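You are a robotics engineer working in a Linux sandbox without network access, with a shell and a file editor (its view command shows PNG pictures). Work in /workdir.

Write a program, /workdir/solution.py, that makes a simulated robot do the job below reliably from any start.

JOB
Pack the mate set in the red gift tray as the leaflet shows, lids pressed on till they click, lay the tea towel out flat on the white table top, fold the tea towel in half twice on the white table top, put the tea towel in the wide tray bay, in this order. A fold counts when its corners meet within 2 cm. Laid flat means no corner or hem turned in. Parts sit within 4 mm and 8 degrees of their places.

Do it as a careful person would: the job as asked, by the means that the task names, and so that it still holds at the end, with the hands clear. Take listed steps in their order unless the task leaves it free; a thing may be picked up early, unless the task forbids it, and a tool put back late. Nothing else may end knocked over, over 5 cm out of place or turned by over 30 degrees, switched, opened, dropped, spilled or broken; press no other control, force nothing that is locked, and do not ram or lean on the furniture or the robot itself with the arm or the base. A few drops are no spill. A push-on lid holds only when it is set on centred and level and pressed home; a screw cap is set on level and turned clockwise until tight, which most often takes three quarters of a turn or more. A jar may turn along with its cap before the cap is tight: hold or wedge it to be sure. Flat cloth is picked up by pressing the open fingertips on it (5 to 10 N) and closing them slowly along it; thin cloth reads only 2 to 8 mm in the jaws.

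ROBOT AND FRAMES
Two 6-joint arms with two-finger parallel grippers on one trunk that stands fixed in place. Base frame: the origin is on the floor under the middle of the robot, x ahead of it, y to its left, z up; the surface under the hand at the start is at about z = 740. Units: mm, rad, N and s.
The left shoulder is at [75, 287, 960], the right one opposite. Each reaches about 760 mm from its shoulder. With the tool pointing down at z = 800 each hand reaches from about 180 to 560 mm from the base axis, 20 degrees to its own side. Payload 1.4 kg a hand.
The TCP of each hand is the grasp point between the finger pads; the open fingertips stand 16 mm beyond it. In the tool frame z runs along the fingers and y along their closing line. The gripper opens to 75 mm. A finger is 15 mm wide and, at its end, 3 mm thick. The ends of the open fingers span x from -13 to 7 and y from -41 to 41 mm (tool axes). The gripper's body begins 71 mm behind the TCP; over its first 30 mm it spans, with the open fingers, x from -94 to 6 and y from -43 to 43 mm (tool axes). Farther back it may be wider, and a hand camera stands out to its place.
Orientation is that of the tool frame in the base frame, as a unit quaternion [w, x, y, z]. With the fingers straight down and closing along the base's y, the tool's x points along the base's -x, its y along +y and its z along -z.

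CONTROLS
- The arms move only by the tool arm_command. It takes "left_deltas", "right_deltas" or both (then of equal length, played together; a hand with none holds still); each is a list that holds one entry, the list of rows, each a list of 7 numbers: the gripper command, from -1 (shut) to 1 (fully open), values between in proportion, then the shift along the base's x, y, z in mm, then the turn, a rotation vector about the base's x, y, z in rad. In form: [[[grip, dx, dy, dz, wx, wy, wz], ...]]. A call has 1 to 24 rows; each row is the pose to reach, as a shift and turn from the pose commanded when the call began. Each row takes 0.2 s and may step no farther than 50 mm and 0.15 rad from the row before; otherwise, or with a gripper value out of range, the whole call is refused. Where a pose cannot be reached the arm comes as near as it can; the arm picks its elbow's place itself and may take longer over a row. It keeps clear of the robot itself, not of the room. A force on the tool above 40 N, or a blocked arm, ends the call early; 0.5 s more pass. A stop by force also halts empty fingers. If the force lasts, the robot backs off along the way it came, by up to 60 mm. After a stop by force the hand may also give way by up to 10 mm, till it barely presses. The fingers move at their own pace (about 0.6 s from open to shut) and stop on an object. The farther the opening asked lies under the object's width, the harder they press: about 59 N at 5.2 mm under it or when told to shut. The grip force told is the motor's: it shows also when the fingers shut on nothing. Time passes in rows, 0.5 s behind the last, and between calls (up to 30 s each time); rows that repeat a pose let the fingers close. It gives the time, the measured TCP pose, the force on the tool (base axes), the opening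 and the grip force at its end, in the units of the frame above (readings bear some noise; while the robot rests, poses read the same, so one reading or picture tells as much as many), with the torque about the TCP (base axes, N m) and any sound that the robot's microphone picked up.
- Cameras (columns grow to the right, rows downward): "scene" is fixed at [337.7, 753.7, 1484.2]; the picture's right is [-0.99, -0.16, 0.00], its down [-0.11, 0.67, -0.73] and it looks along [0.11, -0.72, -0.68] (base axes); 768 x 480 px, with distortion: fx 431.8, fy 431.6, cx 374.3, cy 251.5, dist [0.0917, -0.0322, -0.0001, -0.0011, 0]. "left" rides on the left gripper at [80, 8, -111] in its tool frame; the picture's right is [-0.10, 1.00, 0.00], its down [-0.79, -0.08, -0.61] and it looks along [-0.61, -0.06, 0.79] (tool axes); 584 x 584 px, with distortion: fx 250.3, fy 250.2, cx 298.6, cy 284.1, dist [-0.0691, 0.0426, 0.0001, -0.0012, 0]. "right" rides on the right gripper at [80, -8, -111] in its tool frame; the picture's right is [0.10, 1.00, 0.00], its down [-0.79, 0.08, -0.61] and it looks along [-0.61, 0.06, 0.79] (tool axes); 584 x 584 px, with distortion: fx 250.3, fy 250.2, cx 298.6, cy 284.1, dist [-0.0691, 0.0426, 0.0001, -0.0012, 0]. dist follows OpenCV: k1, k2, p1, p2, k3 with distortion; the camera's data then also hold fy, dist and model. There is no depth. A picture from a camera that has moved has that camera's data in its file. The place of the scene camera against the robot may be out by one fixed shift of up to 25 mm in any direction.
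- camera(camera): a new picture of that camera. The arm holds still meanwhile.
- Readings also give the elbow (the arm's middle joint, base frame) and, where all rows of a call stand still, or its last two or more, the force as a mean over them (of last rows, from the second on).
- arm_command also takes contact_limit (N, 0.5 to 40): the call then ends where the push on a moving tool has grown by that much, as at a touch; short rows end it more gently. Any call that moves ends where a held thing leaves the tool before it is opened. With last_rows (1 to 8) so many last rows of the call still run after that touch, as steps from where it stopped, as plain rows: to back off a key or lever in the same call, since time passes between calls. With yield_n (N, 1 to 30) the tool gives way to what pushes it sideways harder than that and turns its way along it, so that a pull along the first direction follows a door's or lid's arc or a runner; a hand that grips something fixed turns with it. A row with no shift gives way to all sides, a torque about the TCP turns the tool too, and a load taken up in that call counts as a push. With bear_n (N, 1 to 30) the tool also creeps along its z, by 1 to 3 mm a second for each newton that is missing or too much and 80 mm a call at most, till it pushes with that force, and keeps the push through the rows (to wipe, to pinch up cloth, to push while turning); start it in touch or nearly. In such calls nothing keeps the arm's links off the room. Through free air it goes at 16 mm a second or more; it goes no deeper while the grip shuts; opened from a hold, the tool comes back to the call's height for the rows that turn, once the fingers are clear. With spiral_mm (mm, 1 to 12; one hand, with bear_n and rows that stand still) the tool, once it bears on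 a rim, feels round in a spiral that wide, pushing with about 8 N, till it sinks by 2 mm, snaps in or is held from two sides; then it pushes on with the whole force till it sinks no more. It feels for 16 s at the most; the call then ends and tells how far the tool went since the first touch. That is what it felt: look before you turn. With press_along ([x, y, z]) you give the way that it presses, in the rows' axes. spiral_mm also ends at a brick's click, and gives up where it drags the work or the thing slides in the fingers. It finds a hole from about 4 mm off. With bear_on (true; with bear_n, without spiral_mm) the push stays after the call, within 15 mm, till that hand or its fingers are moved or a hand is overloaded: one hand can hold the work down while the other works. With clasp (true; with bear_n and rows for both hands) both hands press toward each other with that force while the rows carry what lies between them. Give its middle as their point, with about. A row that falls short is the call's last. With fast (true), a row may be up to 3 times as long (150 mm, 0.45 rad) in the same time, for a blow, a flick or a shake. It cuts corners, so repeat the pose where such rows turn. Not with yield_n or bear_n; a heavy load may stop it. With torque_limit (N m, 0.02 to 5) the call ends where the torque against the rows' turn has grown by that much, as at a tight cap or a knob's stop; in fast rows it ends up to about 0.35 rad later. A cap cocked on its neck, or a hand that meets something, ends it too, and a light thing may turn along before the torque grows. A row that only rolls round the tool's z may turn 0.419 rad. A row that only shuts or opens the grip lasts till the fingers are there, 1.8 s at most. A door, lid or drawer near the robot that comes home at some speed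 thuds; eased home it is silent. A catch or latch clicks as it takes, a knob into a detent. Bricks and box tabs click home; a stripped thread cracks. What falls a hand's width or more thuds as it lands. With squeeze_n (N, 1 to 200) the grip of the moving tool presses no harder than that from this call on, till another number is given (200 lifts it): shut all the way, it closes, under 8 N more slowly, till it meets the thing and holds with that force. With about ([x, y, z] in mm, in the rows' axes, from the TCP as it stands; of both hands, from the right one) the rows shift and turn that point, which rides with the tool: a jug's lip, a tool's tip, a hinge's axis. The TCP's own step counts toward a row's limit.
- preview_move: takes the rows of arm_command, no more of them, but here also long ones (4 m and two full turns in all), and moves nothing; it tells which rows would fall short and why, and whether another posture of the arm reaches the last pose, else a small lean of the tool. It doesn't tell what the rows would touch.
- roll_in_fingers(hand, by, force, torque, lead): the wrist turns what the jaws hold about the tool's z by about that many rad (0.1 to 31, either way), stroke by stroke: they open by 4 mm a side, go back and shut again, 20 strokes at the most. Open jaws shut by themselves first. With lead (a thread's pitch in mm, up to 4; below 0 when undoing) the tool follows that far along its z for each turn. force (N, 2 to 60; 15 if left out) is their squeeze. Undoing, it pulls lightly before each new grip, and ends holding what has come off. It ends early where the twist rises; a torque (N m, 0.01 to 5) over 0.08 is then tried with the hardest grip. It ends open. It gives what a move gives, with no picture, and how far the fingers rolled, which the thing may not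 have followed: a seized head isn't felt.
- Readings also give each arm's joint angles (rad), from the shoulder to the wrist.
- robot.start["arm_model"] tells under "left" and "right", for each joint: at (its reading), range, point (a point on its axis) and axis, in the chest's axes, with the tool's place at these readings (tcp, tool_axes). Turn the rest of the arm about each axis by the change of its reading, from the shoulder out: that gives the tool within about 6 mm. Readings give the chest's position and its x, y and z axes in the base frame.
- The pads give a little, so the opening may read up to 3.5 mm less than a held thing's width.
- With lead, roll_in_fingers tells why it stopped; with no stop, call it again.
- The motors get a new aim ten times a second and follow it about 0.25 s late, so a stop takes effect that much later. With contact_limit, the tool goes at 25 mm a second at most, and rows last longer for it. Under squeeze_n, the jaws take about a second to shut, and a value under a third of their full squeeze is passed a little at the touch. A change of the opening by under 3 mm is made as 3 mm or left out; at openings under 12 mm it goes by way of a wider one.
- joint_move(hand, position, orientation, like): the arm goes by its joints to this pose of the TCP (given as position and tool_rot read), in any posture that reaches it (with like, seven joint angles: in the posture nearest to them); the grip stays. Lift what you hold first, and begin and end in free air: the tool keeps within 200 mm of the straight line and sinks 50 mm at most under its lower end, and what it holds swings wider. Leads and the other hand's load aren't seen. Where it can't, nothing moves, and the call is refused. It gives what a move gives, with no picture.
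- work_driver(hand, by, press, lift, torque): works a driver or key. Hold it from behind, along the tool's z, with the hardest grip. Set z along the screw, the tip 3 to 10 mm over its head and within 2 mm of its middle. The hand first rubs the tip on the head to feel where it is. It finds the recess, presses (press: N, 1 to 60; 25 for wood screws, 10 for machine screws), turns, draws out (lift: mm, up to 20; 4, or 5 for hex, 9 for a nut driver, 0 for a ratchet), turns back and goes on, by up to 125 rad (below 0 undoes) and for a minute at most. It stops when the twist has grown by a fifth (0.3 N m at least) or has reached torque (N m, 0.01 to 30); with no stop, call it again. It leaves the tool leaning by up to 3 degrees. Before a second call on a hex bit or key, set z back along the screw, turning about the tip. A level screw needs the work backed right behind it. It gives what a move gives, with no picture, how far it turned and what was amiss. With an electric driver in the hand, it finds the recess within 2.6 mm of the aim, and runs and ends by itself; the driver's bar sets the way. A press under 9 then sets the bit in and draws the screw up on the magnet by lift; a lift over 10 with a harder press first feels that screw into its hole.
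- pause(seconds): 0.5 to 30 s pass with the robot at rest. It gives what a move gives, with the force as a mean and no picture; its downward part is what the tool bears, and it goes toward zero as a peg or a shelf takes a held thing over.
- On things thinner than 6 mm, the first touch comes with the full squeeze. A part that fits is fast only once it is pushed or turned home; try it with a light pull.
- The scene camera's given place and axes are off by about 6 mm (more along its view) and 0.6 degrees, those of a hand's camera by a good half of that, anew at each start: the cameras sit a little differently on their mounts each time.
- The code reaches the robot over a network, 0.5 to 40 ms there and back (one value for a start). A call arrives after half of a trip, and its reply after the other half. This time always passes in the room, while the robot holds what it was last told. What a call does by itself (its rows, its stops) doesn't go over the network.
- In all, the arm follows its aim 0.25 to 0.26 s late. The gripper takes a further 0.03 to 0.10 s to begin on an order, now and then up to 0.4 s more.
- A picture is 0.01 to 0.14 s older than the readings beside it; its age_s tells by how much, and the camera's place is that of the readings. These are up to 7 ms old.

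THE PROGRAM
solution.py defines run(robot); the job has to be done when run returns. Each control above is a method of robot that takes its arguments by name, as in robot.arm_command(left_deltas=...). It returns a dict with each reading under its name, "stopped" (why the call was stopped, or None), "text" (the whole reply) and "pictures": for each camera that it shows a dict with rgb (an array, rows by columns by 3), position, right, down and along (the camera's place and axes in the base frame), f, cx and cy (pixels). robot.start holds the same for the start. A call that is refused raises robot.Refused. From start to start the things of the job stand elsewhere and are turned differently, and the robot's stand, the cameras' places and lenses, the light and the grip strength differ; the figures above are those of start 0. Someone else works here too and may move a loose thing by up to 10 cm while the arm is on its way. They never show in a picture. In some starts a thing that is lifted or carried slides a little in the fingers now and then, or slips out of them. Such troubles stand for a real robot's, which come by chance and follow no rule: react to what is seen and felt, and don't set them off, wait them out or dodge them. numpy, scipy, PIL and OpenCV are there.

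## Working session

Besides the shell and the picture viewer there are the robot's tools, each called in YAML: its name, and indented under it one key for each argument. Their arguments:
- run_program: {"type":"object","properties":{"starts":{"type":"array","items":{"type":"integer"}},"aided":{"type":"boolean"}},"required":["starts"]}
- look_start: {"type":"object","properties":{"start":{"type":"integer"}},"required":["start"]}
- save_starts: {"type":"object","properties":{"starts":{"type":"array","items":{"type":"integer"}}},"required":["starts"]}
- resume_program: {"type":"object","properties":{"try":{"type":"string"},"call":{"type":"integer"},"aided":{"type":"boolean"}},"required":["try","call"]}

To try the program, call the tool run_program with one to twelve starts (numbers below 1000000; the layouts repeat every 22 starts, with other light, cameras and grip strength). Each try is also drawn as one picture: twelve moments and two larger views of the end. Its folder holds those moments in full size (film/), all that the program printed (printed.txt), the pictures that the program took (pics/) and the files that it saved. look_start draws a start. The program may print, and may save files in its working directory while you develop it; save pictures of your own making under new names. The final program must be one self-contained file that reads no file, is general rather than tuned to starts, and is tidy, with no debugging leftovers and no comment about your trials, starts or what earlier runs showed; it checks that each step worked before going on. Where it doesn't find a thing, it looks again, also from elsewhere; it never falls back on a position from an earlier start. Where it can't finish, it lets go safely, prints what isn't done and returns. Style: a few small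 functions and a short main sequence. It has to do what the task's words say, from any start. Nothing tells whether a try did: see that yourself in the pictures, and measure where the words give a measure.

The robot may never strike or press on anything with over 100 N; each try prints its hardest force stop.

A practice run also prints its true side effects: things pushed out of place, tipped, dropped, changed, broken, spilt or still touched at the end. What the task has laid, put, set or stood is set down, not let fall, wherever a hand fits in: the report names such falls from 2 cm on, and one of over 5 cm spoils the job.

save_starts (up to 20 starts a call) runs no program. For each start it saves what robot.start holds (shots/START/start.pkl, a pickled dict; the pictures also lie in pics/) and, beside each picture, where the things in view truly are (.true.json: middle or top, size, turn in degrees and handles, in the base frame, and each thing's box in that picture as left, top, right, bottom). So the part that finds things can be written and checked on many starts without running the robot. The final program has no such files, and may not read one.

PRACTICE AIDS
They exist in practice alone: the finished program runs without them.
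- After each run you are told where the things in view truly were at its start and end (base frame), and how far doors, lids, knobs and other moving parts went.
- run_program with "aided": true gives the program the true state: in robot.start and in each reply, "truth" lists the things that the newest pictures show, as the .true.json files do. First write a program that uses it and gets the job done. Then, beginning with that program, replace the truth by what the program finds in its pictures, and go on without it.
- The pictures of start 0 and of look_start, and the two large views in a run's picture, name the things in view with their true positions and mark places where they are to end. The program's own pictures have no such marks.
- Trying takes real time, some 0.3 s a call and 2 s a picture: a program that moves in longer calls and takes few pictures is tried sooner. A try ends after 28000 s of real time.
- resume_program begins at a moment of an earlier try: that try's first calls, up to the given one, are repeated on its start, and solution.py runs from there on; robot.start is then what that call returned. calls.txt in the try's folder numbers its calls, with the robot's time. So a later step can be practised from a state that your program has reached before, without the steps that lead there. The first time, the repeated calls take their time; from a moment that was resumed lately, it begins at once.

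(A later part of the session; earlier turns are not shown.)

```bash
cd /workdir; cat src/vision.py; cat src/pack.py
```

```text
# ---------------------------------------------------------------- pictures

FINGER_INSIDE = np.array([[-6.0, 0, 15.7], [-31, 0, -19.3]])
FINGER_OUTSIDE = np.array([[6.0, 3.4, 11.9], [6, 7.4, -10.6], [6, 17.8, -35.2]])


def finger_edges(side, opening):
    """The inner and the outer edge of a finger as the camera sees them, in the tool's frame."""
    return [(edge + [0, opening / 2, 0]) * [1, side, 1] for edge in (FINGER_INSIDE, FINGER_OUTSIDE)]


class View:
    """A picture of a hand's camera. The table is about 1 in `rgb`; r, g and b are the logarithms."""

    def __init__(self, arm):
        reply = arm.robot.camera(camera=arm.name)
        picture = reply["pictures"][arm.name]
        point, frame = joined(camera_pose(picture), undone(arm.mount))
        arm.q = inverse(point - arm.foot, frame)
        keep(reply, arm.name, arm)  #D
        self.arm, self.q, self.eye, self.hand = arm, arm.q, arm.eye(), arm.pose()
        self.lens = np.array([[picture["f"], 0, picture["cx"]], [0, picture["fy"], picture["cy"]], [0, 0, 1]])
        self.distortion = np.array(picture["dist"], float)
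        self.rgb = cv2.GaussianBlur(np.array(picture["rgb"], np.float32), (0, 0), 0.8) / np.float32(arm.white)
        self.r, self.g, self.b = np.moveaxis(np.log(self.rgb + 0.02), 2, 0)
        self.free = self.beside_hand()

    def beside_hand(self):
        """Mask of the pixels that the hand does not cover."""
        covered = np.zeros(self.r.shape, np.uint8)
        for side in (1, -1):
            inside, outside = finger_edges(side, self.arm.opening)
            root = [outside[-1] + (outside[-1] - outside[-2]) * 1.2, inside[-1] + [0, 0, -20]]
            shape = self.project(placed(self.hand, np.vstack([inside[::-1], outside, root])))
            cv2.fillPoly(covered, [np.int32(shape)], 1)
        covered = cv2.dilate(covered, np.ones((7, 7)))
        covered[366:, 90:500] = covered[430:] = 1
        return np.pad(1 - covered[3:-3, 3:-3], 3)

    def project(self, points):
        local = placed(undone(self.eye), points)
        flat = local[..., :2] / np.maximum(local[..., 2:], 1.0)
        square = np.minimum((flat ** 2).sum(-1, keepdims=True), 4)
        k1, k2, p1, p2, _ = self.distortion
        bent = flat * (1 + k1 * square + k2 * square ** 2 + 2 * (flat @ [[p2], [p1]])) + square * [p2, p1]
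        return bent * self.lens.diagonal()[:2] + self.lens[:2, 2]

    def ground(self, pixels, z=TABLE):
        """The points at height z that these pixels show."""
        flat = cv2.undistortPoints(np.array(pixels, float).reshape(-1, 1, 2), self.lens, self.distortion)[:, 0]
        rays = np.c_[flat, np.ones(len(flat))] @ self.eye[1].T
        return self.eye[0] + rays * (z - self.eye[0][2]) / np.minimum(rays[:, 2:], -0.05)

    def tint(self, weights):
        return weights[0] * self.r + weights[1] * self.g + weights[2] * self.b

    def hide(self, points):
        """Leaves out the part of the picture that the hull of these points covers."""
        ahead = points[placed(undone(self.eye), points)[:, 2] > 15]
        if len(ahead):
            cv2.fillConvexPoly(self.free, cv2.convexHull(np.int32(self.project(ahead))), 0)

    def shows(self, points):
        return sample(self.free, self.project(points), 0) > 0


def sample(layer, pixels, order=1):
    return map_coordinates(layer, [pixels[..., 1], pixels[..., 0]], order=order)


def ramp(value, low, high):
    return np.clip((value - low) / (high - low), 0, 1)


def line(start, end, count):
    return np.linspace(start, end, count, dtype=float)


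def circle(centre, radius, start=0, end=350, count=36):
    angles = np.radians(np.linspace(start, end, count))
    return centre + radius * np.c_[np.cos(angles), np.sin(angles), 0 * angles]


def find_edge(view, points, layer, reach):
    """Looks across a curve for the step at which the layer rises toward the curve's left."""
    pixels = view.project(points)
    normals = unit(np.gradient(pixels, axis=0)[:, ::-1] * [1, -1])
    offsets = np.arange(-reach - 1.5, reach + 1.51, 0.5)
    across = pixels[:, None] + normals[:, None] * offsets[:, None]
    values, free = sample(layer, across), sample(view.free, across, 0)
    colours = np.dstack([sample(view.rgb[..., channel], across) for channel in range(3)])
    rise = (values[:, 4:] - values[:, :-4]) * free[:, 4:] * free[:, :-4]
    change = length(colours[:, 4:] - colours[:, :-4])
    near = np.abs(np.arange(rise.shape[1]) - rise.argmax(1)[:, None]) <= 2
    best, each = (change * near)[:, 1:-1].argmax(1) + 1, np.arange(len(points))
    before, peak, after = (change[each, best + k] for k in (-1, 0, 1))
    offset = offsets[best + 2] + np.clip((after - before) / (4 * (2 * peak - before - after) + 1e-9), -0.25, 0.25)
    good = (rise[each, best] > 0.1) & (free[each, best - 1] * free[each, best + 5] > 0) & view.shows(points)
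    return pixels + normals * offset[:, None], normals * good[:, None]


def fit(views, outline, guess, spread, reaches=(8, 4, 2)):
    """Moves a thing's pose until its outline lies on the edges in the pictures.

    `outline(view, eye)` gives curves in the thing's own frame, each with the layer to look in.
    `spread` tells how far the pose may be from the guess: three shifts in mm and three turns in degrees.
    Returns the pose and the share of the outline that was found."""
    def pose_for(x):
        return joined(guess, ((x * spread)[:3], turn(np.radians(x * spread)[3:])))

    def misses(x):
        pose = pose_for(x)
        return np.concatenate([((view.project(placed(pose, points)) - pixels) * normals).sum(1)
                               for view, points, pixels, normals in found] + [2 * x])

    x = np.zeros(6)
    for reach in reaches:
        pose, found = pose_for(x), []
        for view in views:
            curves = outline(view, placed(undone(pose), view.eye[0]))
            edges = [(points, *find_edge(view, placed(pose, points), layer, reach)) for points, layer in curves]
            found.append((view, *map(np.vstack, zip(*edges))))
        x = least_squares(misses, x, loss="soft_l1", f_scale=max(0.4, reach / 8), max_nfev=12).x
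    hit = np.concatenate([normals.any(1) for *_, normals in found]) & (np.abs(misses(x)[:-6]) < 1.2)
    shown = sum(view.shows(placed(pose, points)).sum() for view, points, *_ in found)
    FITS.append((found, hit))  #D
    return pose_for(x), hit.sum() / max(shown, min(len(hit) * 0.6, 100))


def largest_patch(mask):
    count, labels, stats, _ = cv2.connectedComponentsWithStats(np.uint8(mask), connectivity=4)
    return labels == 1 + stats[1:, 4].argmax() if count > 1 else labels > 0


def pixels_of(mask):
    return np.argwhere(mask)[:, ::-1]


# ---------------------------------------------------------------- packing the set

PARTS = [(kind, colour) for kind in ("tin", "lid") for colour in ("green", "pink", "orange")] + [("cup", "cup")]
PAD = np.array([-3.0, 0.0, 10.0])
GRIP_HEIGHTS = {"tin": 56, "cup": 47, "lid": 11}
SEAT_HEIGHTS = {"tin": TRAY_FLOOR, "cup": TRAY_FLOOR, "lid": TRAY_FLOOR + 78}
STRAW_SEAT = np.array([-90.0, -122.6, 29.0]), about(2, np.pi / 2)
STRAW_GRIP = np.array([-3.0, 0, 8]), np.diag([1.0, -1, -1])
SURVEY_LOOKS = [(130, 90, 230, -10, 32), (130, -100, 230, 10, 32), (90, 0, 290, 0, 25), (150, 190, 230, -20, 35),
                (150, -200, 230, 20, 35), (-40, -20, 280, 0, 8)]


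class Bench:
    """What is known about the tray and the parts of the set."""

    def __init__(self, arm, tray):
        self.arm, self.tray, self.poses, self.packed = arm, tray, {}, []

    def tops(self, *left_out):
        return np.reshape([placed(pose, HEIGHTS[key[0]] * UP) for key, pose in self.poses.items() if key not in left_out], (-1, 3))

    def seat(self, key, tray=None):
        return joined(tray or self.tray, (at(RINGS[key[1]], SEAT_HEIGHTS[key[0]]), np.eye(3)))

    def look_for(self, view, keys):
        """Notes where these parts are now, as far as the picture shows them. Returns those that it shows."""
        seen = {key: spot(view, *key, *((self.poses[key][0], 130) if key in self.poses else (self.tray[0] + [200, 0, 0], 380)))
                for key in keys}
        say('look_for', {k: p and p[0] for k, p in seen.items()})  #D
        seen = {key: pose for key, pose in seen.items() if pose}
        self.poses.update(seen)
        return list(seen)

    def survey(self, keys):
        """Looks from one place after another until these parts are found."""
        for key in keys:
            self.poses.pop(key, None)
        for *offset, yaw, tilt in SURVEY_LOOKS:
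            if missing := [key for key in keys if key not in self.poses]:
                self.look_for(look_from(self.arm, placed(self.tray, offset), yaw, tilt), missing)

    def tray_in(self, view):
        """The tray's pose as this picture shows it; looks from higher up if the tray has been moved."""
        for key, pose in self.poses.items():
            view.hide(placed(pose, np.vstack([circle(z * UP, RADIUS + 2.5) for z in (20 * (key in self.packed), HEIGHTS[key[0]] + 2)])))
        pose, share = max((fit([view], tray_outline, self.tray, [8, 8, 3, 1, 1, 2], reaches) for reaches in ((10, 5, 3, 2), (24, 12, 6, 3, 2))),
                          key=lambda found: found[1])
        say('tray_in', pose[0], np.degrees(turn_vector(pose[1])), round(share, 2))  #D
        if share < 0.4:
            return None
        self.place_tray(pose)
        return pose

    def place_tray(self, pose):
        self.tray = at(pose[0], TABLE), about(2, np.radians(heading(pose[1][:, 0])))
        self.poses.update({key: self.seat(key) for key in self.packed})

    def find_tray_again(self):
        rise(self.arm, 930)
        for *offset, yaw, tilt in TRAY_LOOKS[self.arm.name]:
            if pose := find_tray(look_from(self.arm, self.tray[0] + offset + 40 * UP, yaw, tilt), self.tray[0], 0.45):
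                return self.place_tray(pose)
        raise Trouble("the tray is not to be seen")


def clearance(pose, tops):
    """How far the hand and its camera's view stay from the table, the robot and parts with these tops."""
    centres = placed(pose, HAND_BALLS[:, :3])
    offsets = centres[:, None] - tops
    apart = np.hypot(np.maximum(length(offsets[..., :2]) - RADIUS, 0), np.maximum(offsets[..., 2], 0))
    return min(off_base(pose), (np.c_[apart, centres[:, 2] - TABLE + 8].min(1) - HAND_BALLS[:, 3]).min())


def handiest(arm, poses, tops):
    """Of these poses of the hand, the least awkward one that is in reach and clear of the other parts."""
    def cost(pose):
        joints = np.degrees(arm.joints(*pose))
        lean = np.degrees(np.arccos(-pose[1][2, 2]))
        return lean + 0.15 * abs(joints[5]) + 0.2 * abs(joints[4]) + 4 * max(0, 12 - clearance(pose, tops))

    poses = [(p, f) for p, f in poses if arm.reaches(p, f, 0.07) and arm.reaches(p + 50 * UP, f)]
    if not poses:
        raise Trouble(f"it is out of the {arm.name} hand's reach")
    return min(poses, key=cost)


def rise(arm, height):
    if arm.point[2] < height - 5:
        move(arm, at(arm.point, height), within=20)


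def cross_to(arm, goal, tops, hanging):
    """Takes the hand, and what hangs that far below it, over the parts that stand in its way."""
    way = line(arm.point, goal[0], 20)
    in_way = length(way[:, None, :2] - tops[:, :2]).min(0) < 90
    height = max(max([TABLE + 36, *tops[in_way, 2]]) + 14 + hanging, goal[0][2])
    return travel({arm: [(at(arm.point, max(height, arm.point[2])), arm.frame), (at(goal[0], height), goal[1]), goal]})


def grip_on(point, frame):
    return point - frame @ PAD, frame


def come_over(bench, key):
    """Brings the open hand over a part, following it if it is moved. Returns the frame for the grip, or None."""
    arm, kind = bench.arm, key[0]
    for _ in range(5):
        before = bench.poses[key]
        point = placed(before, GRIP_HEIGHTS[kind] * UP)
        frames = [facing(arm.bearing(point) + yaw, tilt) for yaw in range(-60, 61, 10) for tilt in range(0, 56, 3)]
        hand, frame = handiest(arm, [grip_on(point, frame) for frame in frames], bench.tops(key))
        hover = at(hand, before[0][2] + HEIGHTS[kind] + 45) + 20 * unit(at(frame[:, 0], 0))
        cross_to(arm, (hover, frame), bench.tops(), 20)
        TAG[0] = 'hover ' + ' '.join(key)  #D
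        if key not in bench.look_for(View(arm), [other for other in bench.poses if other == key or other[0] != "lid" and other not in bench.packed]):
            return None
        if length(bench.poses[key][0] - before[0]) < 15:
            return frame
    return None


def take(bench, key):
    """Grips a part. Returns its pose in the hand, or None."""
    arm, kind = bench.arm, key[0]
    arm.gap = 72
    if (frame := come_over(bench, key)) is None:
        return None
    for above in (HEIGHTS[kind] - GRIP_HEIGHTS[kind] + 16, 0):
        before = bench.poses[key]
        move(arm, *grip_on(placed(before, GRIP_HEIGHTS[kind] * UP) + above * UP, frame), step=15, within=4)
        TAG[0] = 'at ' + ' '.join(key)  #D
        if bench.look_for(View(arm), [key]) and length(bench.poses[key][0] - before[0]) > 15:
            return None
    move(arm, *grip_on(placed(bench.poses[key], GRIP_HEIGHTS[kind] * UP), frame), within=4)
    fingers({arm: 0}, rows=4)
    if not holds(arm):
        return None
    held = joined(undone(arm.pose()), bench.poses[key])
    held = held[0] - [0, placed(held, GRIP_HEIGHTS[kind] * UP)[1], 0], held[1]
    TAG[0] = 'shut ' + ' '.join(key)  #D
    return in_hand(View(arm), key, held, 0.55)


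def holds(arm):
    return 44 < arm.opening < 60


def in_hand(view, key, held, least):
    """The pose of a held part in the hand: as the picture shows it if it does, else as it was."""
    pose, share = settle(view, *key, joined(view.hand, held), [3, 3, 2, 2, 2, 0] if key[0] == "tin" else [2, 2, 1, 1, 1, 0])
    seen = joined(undone(view.hand), pose)
    say('in_hand', seen[0], seen[0] - held[0], np.degrees(turn_vector(seen[1] @ held[1].T)), round(share, 2))  #D
    return seen if share > least else held


def way_in(kind, seat, forward_way):
    """Poses and pushes that lead a part into its seat. A tin goes in tipped, its leading edge first."""
    if kind == "lid":
        return [((placed(seat, z * UP), seat[1]), push) for z, push in
                ((14, 0), (11, 0), (8, 0), (6, 1), (4, 3), (2, 6), (1, 10), (1, 15), (1, 20), (0, 24), (0, 28), (0, 28), (0, 28))]
    if kind == "cup":
        return [((placed(seat, z * UP), seat[1]), push) for z, push in zip(np.linspace(28, -1, 12), np.linspace(0, 3, 12))]
    steps = [(-4.5, 27, 10, 0), (-4.5, 18, 10, 0), (2, 15.5, 10, 1), (2, 12, 0, 2), (0, -1, 0, 3), (0, -1, 0, 3)]
    way = []
    for ahead, height, tip, push in [steps[0], *np.vstack([line(*pair, 5)[1:] for pair in zip(steps, steps[1:])])][:-2]:
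        tipped = turn(np.cross(UP, forward_way) * np.radians(tip))
        way.append(((placed(seat, height * UP) + (RADIUS + ahead) * forward_way - tipped @ forward_way * RADIUS, tipped @ seat[1]), push))
    return way


def put_in(bench, key, held):
    """Carries a held part to its seat and puts it in. Tells whether it went home."""
    arm, kind = bench.arm, key[0]
    tops, seat = bench.tops(key, ("tin", key[1])), bench.seat(key)
    spun = [joined((seat[0], about(2, np.radians(spin))), undone(held)) for spin in range(0, 360, 8)]
    spin = seat[1].T @ handiest(arm, spun, tops)[1] @ held[1]

    def rows_for(tray):
        seat = joined(bench.seat(key, tray), (np.zeros(3), spin))
        way = way_in(kind, seat, -unit(at(joined(seat, undone(held))[1][:, 0], 0)))
        return [joined(pose, undone(held)) for pose, _ in way], [push for _, push in way]

    for attempt in range(5):
        point, frame = rows_for(bench.tray)[0][0]
        if length((point - arm.point)[:2]) > 25:
            cross_to(arm, (point + 14 * UP, frame), bench.tops(key), arm.point[2] - joined(arm.pose(), held)[0][2] + 4)
        else:
            move(arm, at(arm.point, point[2] + 8), step=15)
        for look in range(5):
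            if not holds(arm):
                return False
            TAG[0] = 'over ' + ' '.join(key)  #D
            view = View(arm)
            held = in_hand(view, key, held, 0.6 if kind == "tin" else 0.8)
            bench.poses[key] = joined(view.hand, held)
            if not (tray := bench.tray_in(view)):
                bench.find_tray_again()
                break
            rows, pushes = rows_for(tray)
            miss = placed(rows[0], held[0]) - bench.poses[key][0]
            say('miss', miss, true_miss(key))  #D
            if look == 4 or length(miss[:2]) < 2 and abs(miss[2]) < 6:
                reply = play({arm: rows}, pushes=pushes)
                short = joined(arm.pose(), held)[0][2] - bench.seat(key, tray)[0][2]
                say('short', short)  #D
                ease(arm)
                if "snap" in reply["text"] if kind == "lid" else short < 5 and holds(arm):
                    return True
                break
            move(arm, *rows[0], step=10, within=20)
    return False


def let_go(arm, gap):
    fingers({arm: gap})
    move(arm, arm.point + 55 * UP, step=20, within=20)


def pack_part(bench, key):
    arm = bench.arm
    for _ in range(5):
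        if key not in bench.poses:
            bench.survey([key])
        if key in bench.poses and (held := take(bench, key)) and put_in(bench, key, held):
            TAG[0] = 'in ' + ' '.join(key); View(arm); say('true', true_miss(key))  #D
            let_go(arm, 68)
            TAG[0] = 'done ' + ' '.join(key); View(arm); say('DONE', key, true_miss(key))  #D
            bench.packed.append(key)
            bench.poses[key] = bench.seat(key)
            return
        if holds(arm) and arm.gap < 40:
            raise Trouble(f"the {key[1]} {key[0]} does not go home")
        let_go(arm, 72)
        bench.poses.pop(key, None)
    raise Trouble(f"the {key[1]} {key[0]} could not be picked up")


def rolled(bench, straw, held):
    """The handiest pose of the hand that holds the straw so; the straw may roll about its own axis."""
    poses = [joined((straw[0], straw[1] @ about(0, np.radians(roll))), undone(held)) for roll in range(-40, 41, 2)]
    return handiest(bench.arm, poses, bench.tops())


def find_straw(bench):
    for *offset, yaw, tilt in SURVEY_LOOKS[1:] + SURVEY_LOOKS[:1]:
        view = look_from(bench.arm, placed(bench.tray, offset), yaw, tilt)
        for height in (30, 9):
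            if straw := spot_straw(view, placed(bench.tray, [130, -40, height]), 300):
                return straw
    raise Trouble("the straw is not to be seen")


def take_straw(bench, straw):
    """Grips the straw. Returns its pose in the hand, or None."""
    arm = bench.arm
    arm.gap = 36
    for above in (55, 22):
        point, frame = rolled(bench, straw, STRAW_GRIP)
        cross_to(arm, (point + above * UP, frame), bench.tops(), 20)
        TAG[0] = 'hover straw'  #D
        before, straw = straw, spot_straw(View(arm), straw[0], 60)
        say('straw', straw and straw[0], SCORE)  #D
        if not straw or above < 30 and length(straw[0] - before[0]) > 15:
            return None
    move(arm, *rolled(bench, straw, STRAW_GRIP), step=10, within=3)
    fingers({arm: 0}, rows=4)
    held = joined(undone(arm.pose()), straw)
    return (held[0] * [1, 0, 1], STRAW_GRIP[1]) if arm.opening > 3 else None


def lay_straw(bench, held):
    """Lays the held straw in the clips."""
    arm = bench.arm
    point, frame = rolled(bench, joined(bench.tray, STRAW_SEAT), held)
    cross_to(arm, (point + 22 * UP, frame), bench.tops(), 25)
    for look in range(5):
        if arm.opening < 3:
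            return
        TAG[0] = 'over straw'  #D
        view = View(arm)
        straw, share = fit([view], straw_outline, joined(view.hand, held), [4, 0.5, 1.5, 0, 2, 0.5], (10, 4, 2))
        held = joined(undone(view.hand), straw) if share > 0.3 else held
        view.hide(placed(straw, np.vstack([circle([x, 0, 0], 8) for x in (-75, 72)])))
        if not (tray := bench.tray_in(view)):
            bench.find_tray_again()
            return lay_straw(bench, held)
        point, frame = rolled(bench, joined(tray, STRAW_SEAT), held)
        say('miss', point - arm.point, held[0], share, true_miss('straw'))  #D
        if look and length((point - arm.point)[:2]) < 1.5:
            break
        move(arm, point + 11 * UP, frame, step=10, within=20)
    play({arm: [(point + z * UP, frame) for z in (8, 5, 2, 0, -2, -2)]}, pushes=0)
    ease(arm)


def pack_straw(bench):
    arm, straw = bench.arm, None
    for _ in range(5):
        if held := take_straw(bench, straw or find_straw(bench)):
            lay_straw(bench, held)
        let_go(arm, 30)
        TAG[0] = 'done straw'  #D
        view = View(arm)
        straw = spot_straw(view, placed(bench.tray, STRAW_SEAT[0]), 40)
        seat = joined(bench.tray_in(view) or bench.tray, STRAW_SEAT)
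        say('DONE straw', straw and placed(undone(seat), straw[0]), SCORE, true_miss('straw'))  #D
        if straw and length((straw[0] - seat[0])[:2]) < 2.6 and straw[1][:, 0] @ seat[1][:, 0] > 0.997:
            return
    raise Trouble("the straw does not lie in its clips")


def pack_set(bench):
    bench.survey(PARTS)
    for key in PARTS:
        pack_part(bench, key)
    pack_straw(bench)
```

```bash
cd /workdir; cat dev/last.sh dev/show.py dev/ed.py dev/dry5.py dev/fake.py dev/state.py; cat src/state.py | cut -c1-200; ls runs | tail -5
```

```text
#!/bin/bash
cd /workdir/dev; date; r=$(ls ../runs | tail -1); echo $r; grep -v "^PIC\|^  t" ../runs/$r/log.txt | cut -c1-180 | head -${3:-50}; python3 show.py ${1:-4} ${2:-390} $r:${4:-1-40}
import sys,pickle,cv2,glob
from mont import mont
def pics(run):
    L=pickle.load(open(glob.glob(f'/workdir/runs/{run}')[0]+'/log.pkl','rb'))
    for e in L:e['pic']['rgb']=cv2.imdecode(e['pic']['rgb'],1)
    return L
if __name__=='__main__':
    cols,w=int(sys.argv[1]),int(sys.argv[2]);ims=[];labs=[]
    for a in sys.argv[3:]:
        run,_,sel=a.partition(':');L=pics(run)
        if sel in('scene','left','right'):I=[i for i,e in enumerate(L) if e['cam']==sel]
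        elif sel.startswith('@'):I=[i for i,e in enumerate(L) if e['tag'].startswith(sel[1:])]
        elif '-' in sel[1:] and ',' not in sel:a,b=sel.split('-');I=range(int(a),min(int(b)+1,len(L)))
        elif sel:I=[int(s)%len(L) for s in sel.split(',')]
        else:I=range(len(L))
        for i in I:
            im=L[i]['pic']['rgb'][...,::-1]
            if L[i]['cam']!='scene':im=im[:400]
            ims.append(im);labs.append(f"{run.split('start')[-1]}:{i} {L[i]['cam'][0]} {L[i]['tag']}")
    mont(ims,'/workdir/v/a.png',cols,w,labs)
import re,os
os.chdir('/workdir/src')
def sub(path, old, new, n=1):
    s=open(path).read(); assert s.count(old)>=1,(path,old[:60]); open(path,'w').write(s.replace(old,new) if n==0 else s.replace(old,new,n))
def fn(path, name, new):
    s=open(path).read(); m=re.search(rf'^def {name}\(.*?\n(?=\n\n\S|\Z)', s, re.S|re.M); assert m,name
    open(path,'w').write(s[:m.start()]+new.lstrip('\n')+s[m.end()+(0 if new else 2):])
from fake import *
G['BENCH'].append(b)
for v in (25,80):
    G['V'].update(lays=2,cheat=True,v2=v,vt=v);G['TAG'][0]='T'
    R.towel=(at([208,-70],742),about(2,np.pi/2)@about(0,np.pi));R.size=(460,345)
    four=G['spread'](b);print([f[0] for f in four],R.t)
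    old=G['stretch']
    def stretch(*a):
        r=old(*a);R.towel=(at([300,-78],742),about(2,np.pi/2)@about(0,np.pi));R.size=(460,172)
        y=r[b.right];return {b.right:y,b.left:y+375}
    G['stretch']=stretch
    t=G['first_fold'](b,four);print([f[0] for f in t],R.t);G['stretch']=old
    c=G['second_fold'](b,t);print(c[0],R.t)
    G['knock_up'](b,c,[30,0,0],c[1][:,1]);G['knock_up'](b,c,[0,25,0],c[1][:,0]);print(R.t)
    G['lay_in_bay'](b,c);print(R.t,R.calls)
"""a crude stand-in robot for dry runs of the towel code"""
import sys,pickle,numpy as np,cv2,os
from scipy.spatial.transform import Rotation as Ro
os.chdir('/tmp')
G={};exec(compile(open('/workdir/solution.py').read(),'solution.py','exec'),G)
at,toward,about=G['at'],G['toward'],G['about']
class Fake:
    class Refused(Exception):pass
    def __init__(s):
        s.start=pickle.load(open('/workdir/shots/0/start.pkl','rb'));s.st={k:v for k,v in s.start.items()};s.t=0;s.calls=0
        s.mount={n:G['joined'](G['undone'](s.pose(n)),G['camera_pose'](s.start['pictures'][n])) for n in('left','right')}
        s.towel=(at([208,-70],742),about(2,np.pi/2)@about(0,np.pi));s.size=(460,345);s.rays={}
    def pose(s,n):
        w,x,y,z=s.st[n+'_tool_rot'];return np.array(s.st[n+'_position'],float),Ro.from_quat([x,y,z,w]).as_matrix()
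    def reply(s):
        s.calls+=1;c=[G['placed'](s.towel,p).tolist() for p in([0,0,0],[460,0,0],[460,345,0],[0,345,0])]
        return dict(s.st,time_s=s.t,stopped=None,text='',truth=[dict(name='tea towel',own_corners=c,lies_open=1,top_z=745),dict(name='red gift tray',centre=[360,-390,757])])
    def arm_command(s,**k):
        for n in('left','right'):
            if n+'_deltas' in k:
                rows=np.array(k[n+'_deltas'][0]);assert 1<=len(rows)<=24 and np.isfinite(rows).all()
                p,f=s.pose(n);r=rows[-1];x,y,z,w=Ro.from_matrix(G['turn'](r[4:])@f).as_quat()
                s.st[n+'_position']=p+r[1:4];s.st[n+'_tool_rot']=[w,x,y,z];s.st[n+'_opening']=max(2,(r[0]+1)*37.5);s.st[n+'_grasp_force']=50*(r[0]<-.9)
        s.t+=.5+.2*len(rows);return s.reply()
    def camera(s,camera):
        P=dict(s.start['pictures'][camera])
        if camera!='scene':
            p,f=G['joined'](s.pose(camera),s.mount[camera]);P.update(position=p,right=f[:,0],down=f[:,1],along=f[:,2])
            if camera not in s.rays:
                uv=np.stack(np.meshgrid(np.arange(584.),np.arange(584.)),-1).reshape(-1,1,2)
                s.rays[camera]=np.c_[cv2.undistortPoints(uv,np.array([[P['f'],0,P['cx']],[0,P['fy'],P['cy']],[0,0,1]]),np.array(P['dist'],float))[:,0],np.ones(len(uv))]
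            d=s.rays[camera]@f.T;g=p+d*(742-p[2])/np.minimum(d[:,2:],-.01);x,y,_=G['placed'](G['undone'](s.towel),g).T
            on=(x>0)&(x<s.size[0])&(y>0)&(y<s.size[1]);e=np.minimum(x,460-x)
            gr=((e>18.6)&(e<34.6))|((e>46)&(e<53))|((e>80)&((((x-101.5+32.125)%64.25-32.125)/8.2)**2+(((y-48+41.5)%83-41.5)/15.8)**2<1))
            im=np.full((len(g),3),185,np.uint8);im[on]=200;im[on&gr]=(50,120,70);P['rgb']=im.reshape(584,584,3)
        return dict(s.reply(),pictures={camera:P})
R=Fake();G['ROBOT'].append(R) if 'ROBOT' in G else 0
class B:pass
b=B();b.left,b.right=G['Arm'](R,'left'),G['Arm'](R,'right');b.tray=np.array([360.,-390,740]),np.eye(3);b.tray_edge=-178;b.right_edge=-70;b.d=np.zeros(3)
"""state.py run -> src/state.py: the calibration of that run, for resumed experiments"""
from c1 import *
run=sys.argv[1];L=log(run);out="\n\nSAVED = {\n"
for n in('left','right'):
    a=[e['arm'] for e in L if e['cam']==n][-1]
    out+=f" '{n}': "+repr({k:(np.round(a[k],6).tolist() if k!='mount' else [np.round(x,7).tolist() for x in a[k]]) for k in('errors','lens_shift','white','mount')})+",\n"
t=next(th(e,'red gift tray') for e in L if th(e,'red gift tray'))
out+=f" 'tray': {frame(run).tolist()}, 'true_tray': {list(map(float,t['centre']))}}}\n"
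out+='''class Desk: pass
def restore(robot):
    b = Desk()
    for n, side in (('left', 1), ('right', -1)):
        a = Arm.__new__(Arm); a.robot, a.name, a.side, a.foot = robot, n, side, np.array([60.0, 300.0 * side, 960.0])
        a.lag = a.lead = a.strain = np.zeros(6)
        for k, v in SAVED[n].items(): setattr(a, k, np.array(v) if k != 'mount' else tuple(map(np.array, v)))
        a.read(robot.start); a.gap = a.opening if a.opening > 9 else 0; setattr(b, n, a)
    b.tray = np.array(SAVED['tray']), np.eye(3); b.tray_edge = b.tray[0][1] + 212; b.right_edge = max(b.tray_edge + 50, -70); b.d = b.tray[0] - at(SAVED['true_tray'], TABLE)
    return b
'''
open('/workdir/src/state.py','w').write(out)


SAVED = {
 'left': {'errors': [0.000533, 0.011877, 0.002311, 0.051049, -0.019326, 0.068989, 8.575897, 1.577917, -0.428993, -0.003195, 0.005001, 0.004554], 'lens_shift': [4.27881, -0.182491, -0.724625], 'white':
 'right': {'errors': [0.000276, -0.002551, 0.00232, 0.013757, 0.011738, -0.016683, -0.343404, 0.376493, -2.406228, -0.005267, -0.00236, -0.002818], 'lens_shift': [2.125247, 1.680217, 1.950615], 'white
 'tray': [309.1, -338.8, 740.0], 'true_tray': [310.0, -340.0, 757.0]}
class Desk: pass
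def restore(robot):
    b = Desk()
    for n, side in (('left', 1), ('right', -1)):
        a = Arm.__new__(Arm); a.robot, a.name, a.side, a.foot = robot, n, side, np.array([60.0, 300.0 * side, 960.0])
        a.lag = a.lead = a.strain = np.zeros(6)
        for k, v in SAVED[n].items(): setattr(a, k, np.array(v) if k != 'mount' else tuple(map(np.array, v)))
        a.read(robot.start); a.gap = a.opening if a.opening > 9 else 0; setattr(b, n, a)
    b.tray = np.array(SAVED['tray']), np.eye(3); b.tray_edge = b.tray[0][1] + 212; b.right_edge = max(b.tray_edge + 50, -70); b.d = b.tray[0] - at(SAVED['true_tray'], TABLE)
    return b
042_start1
043_start1
044_start1
045_start1
046_start1
```

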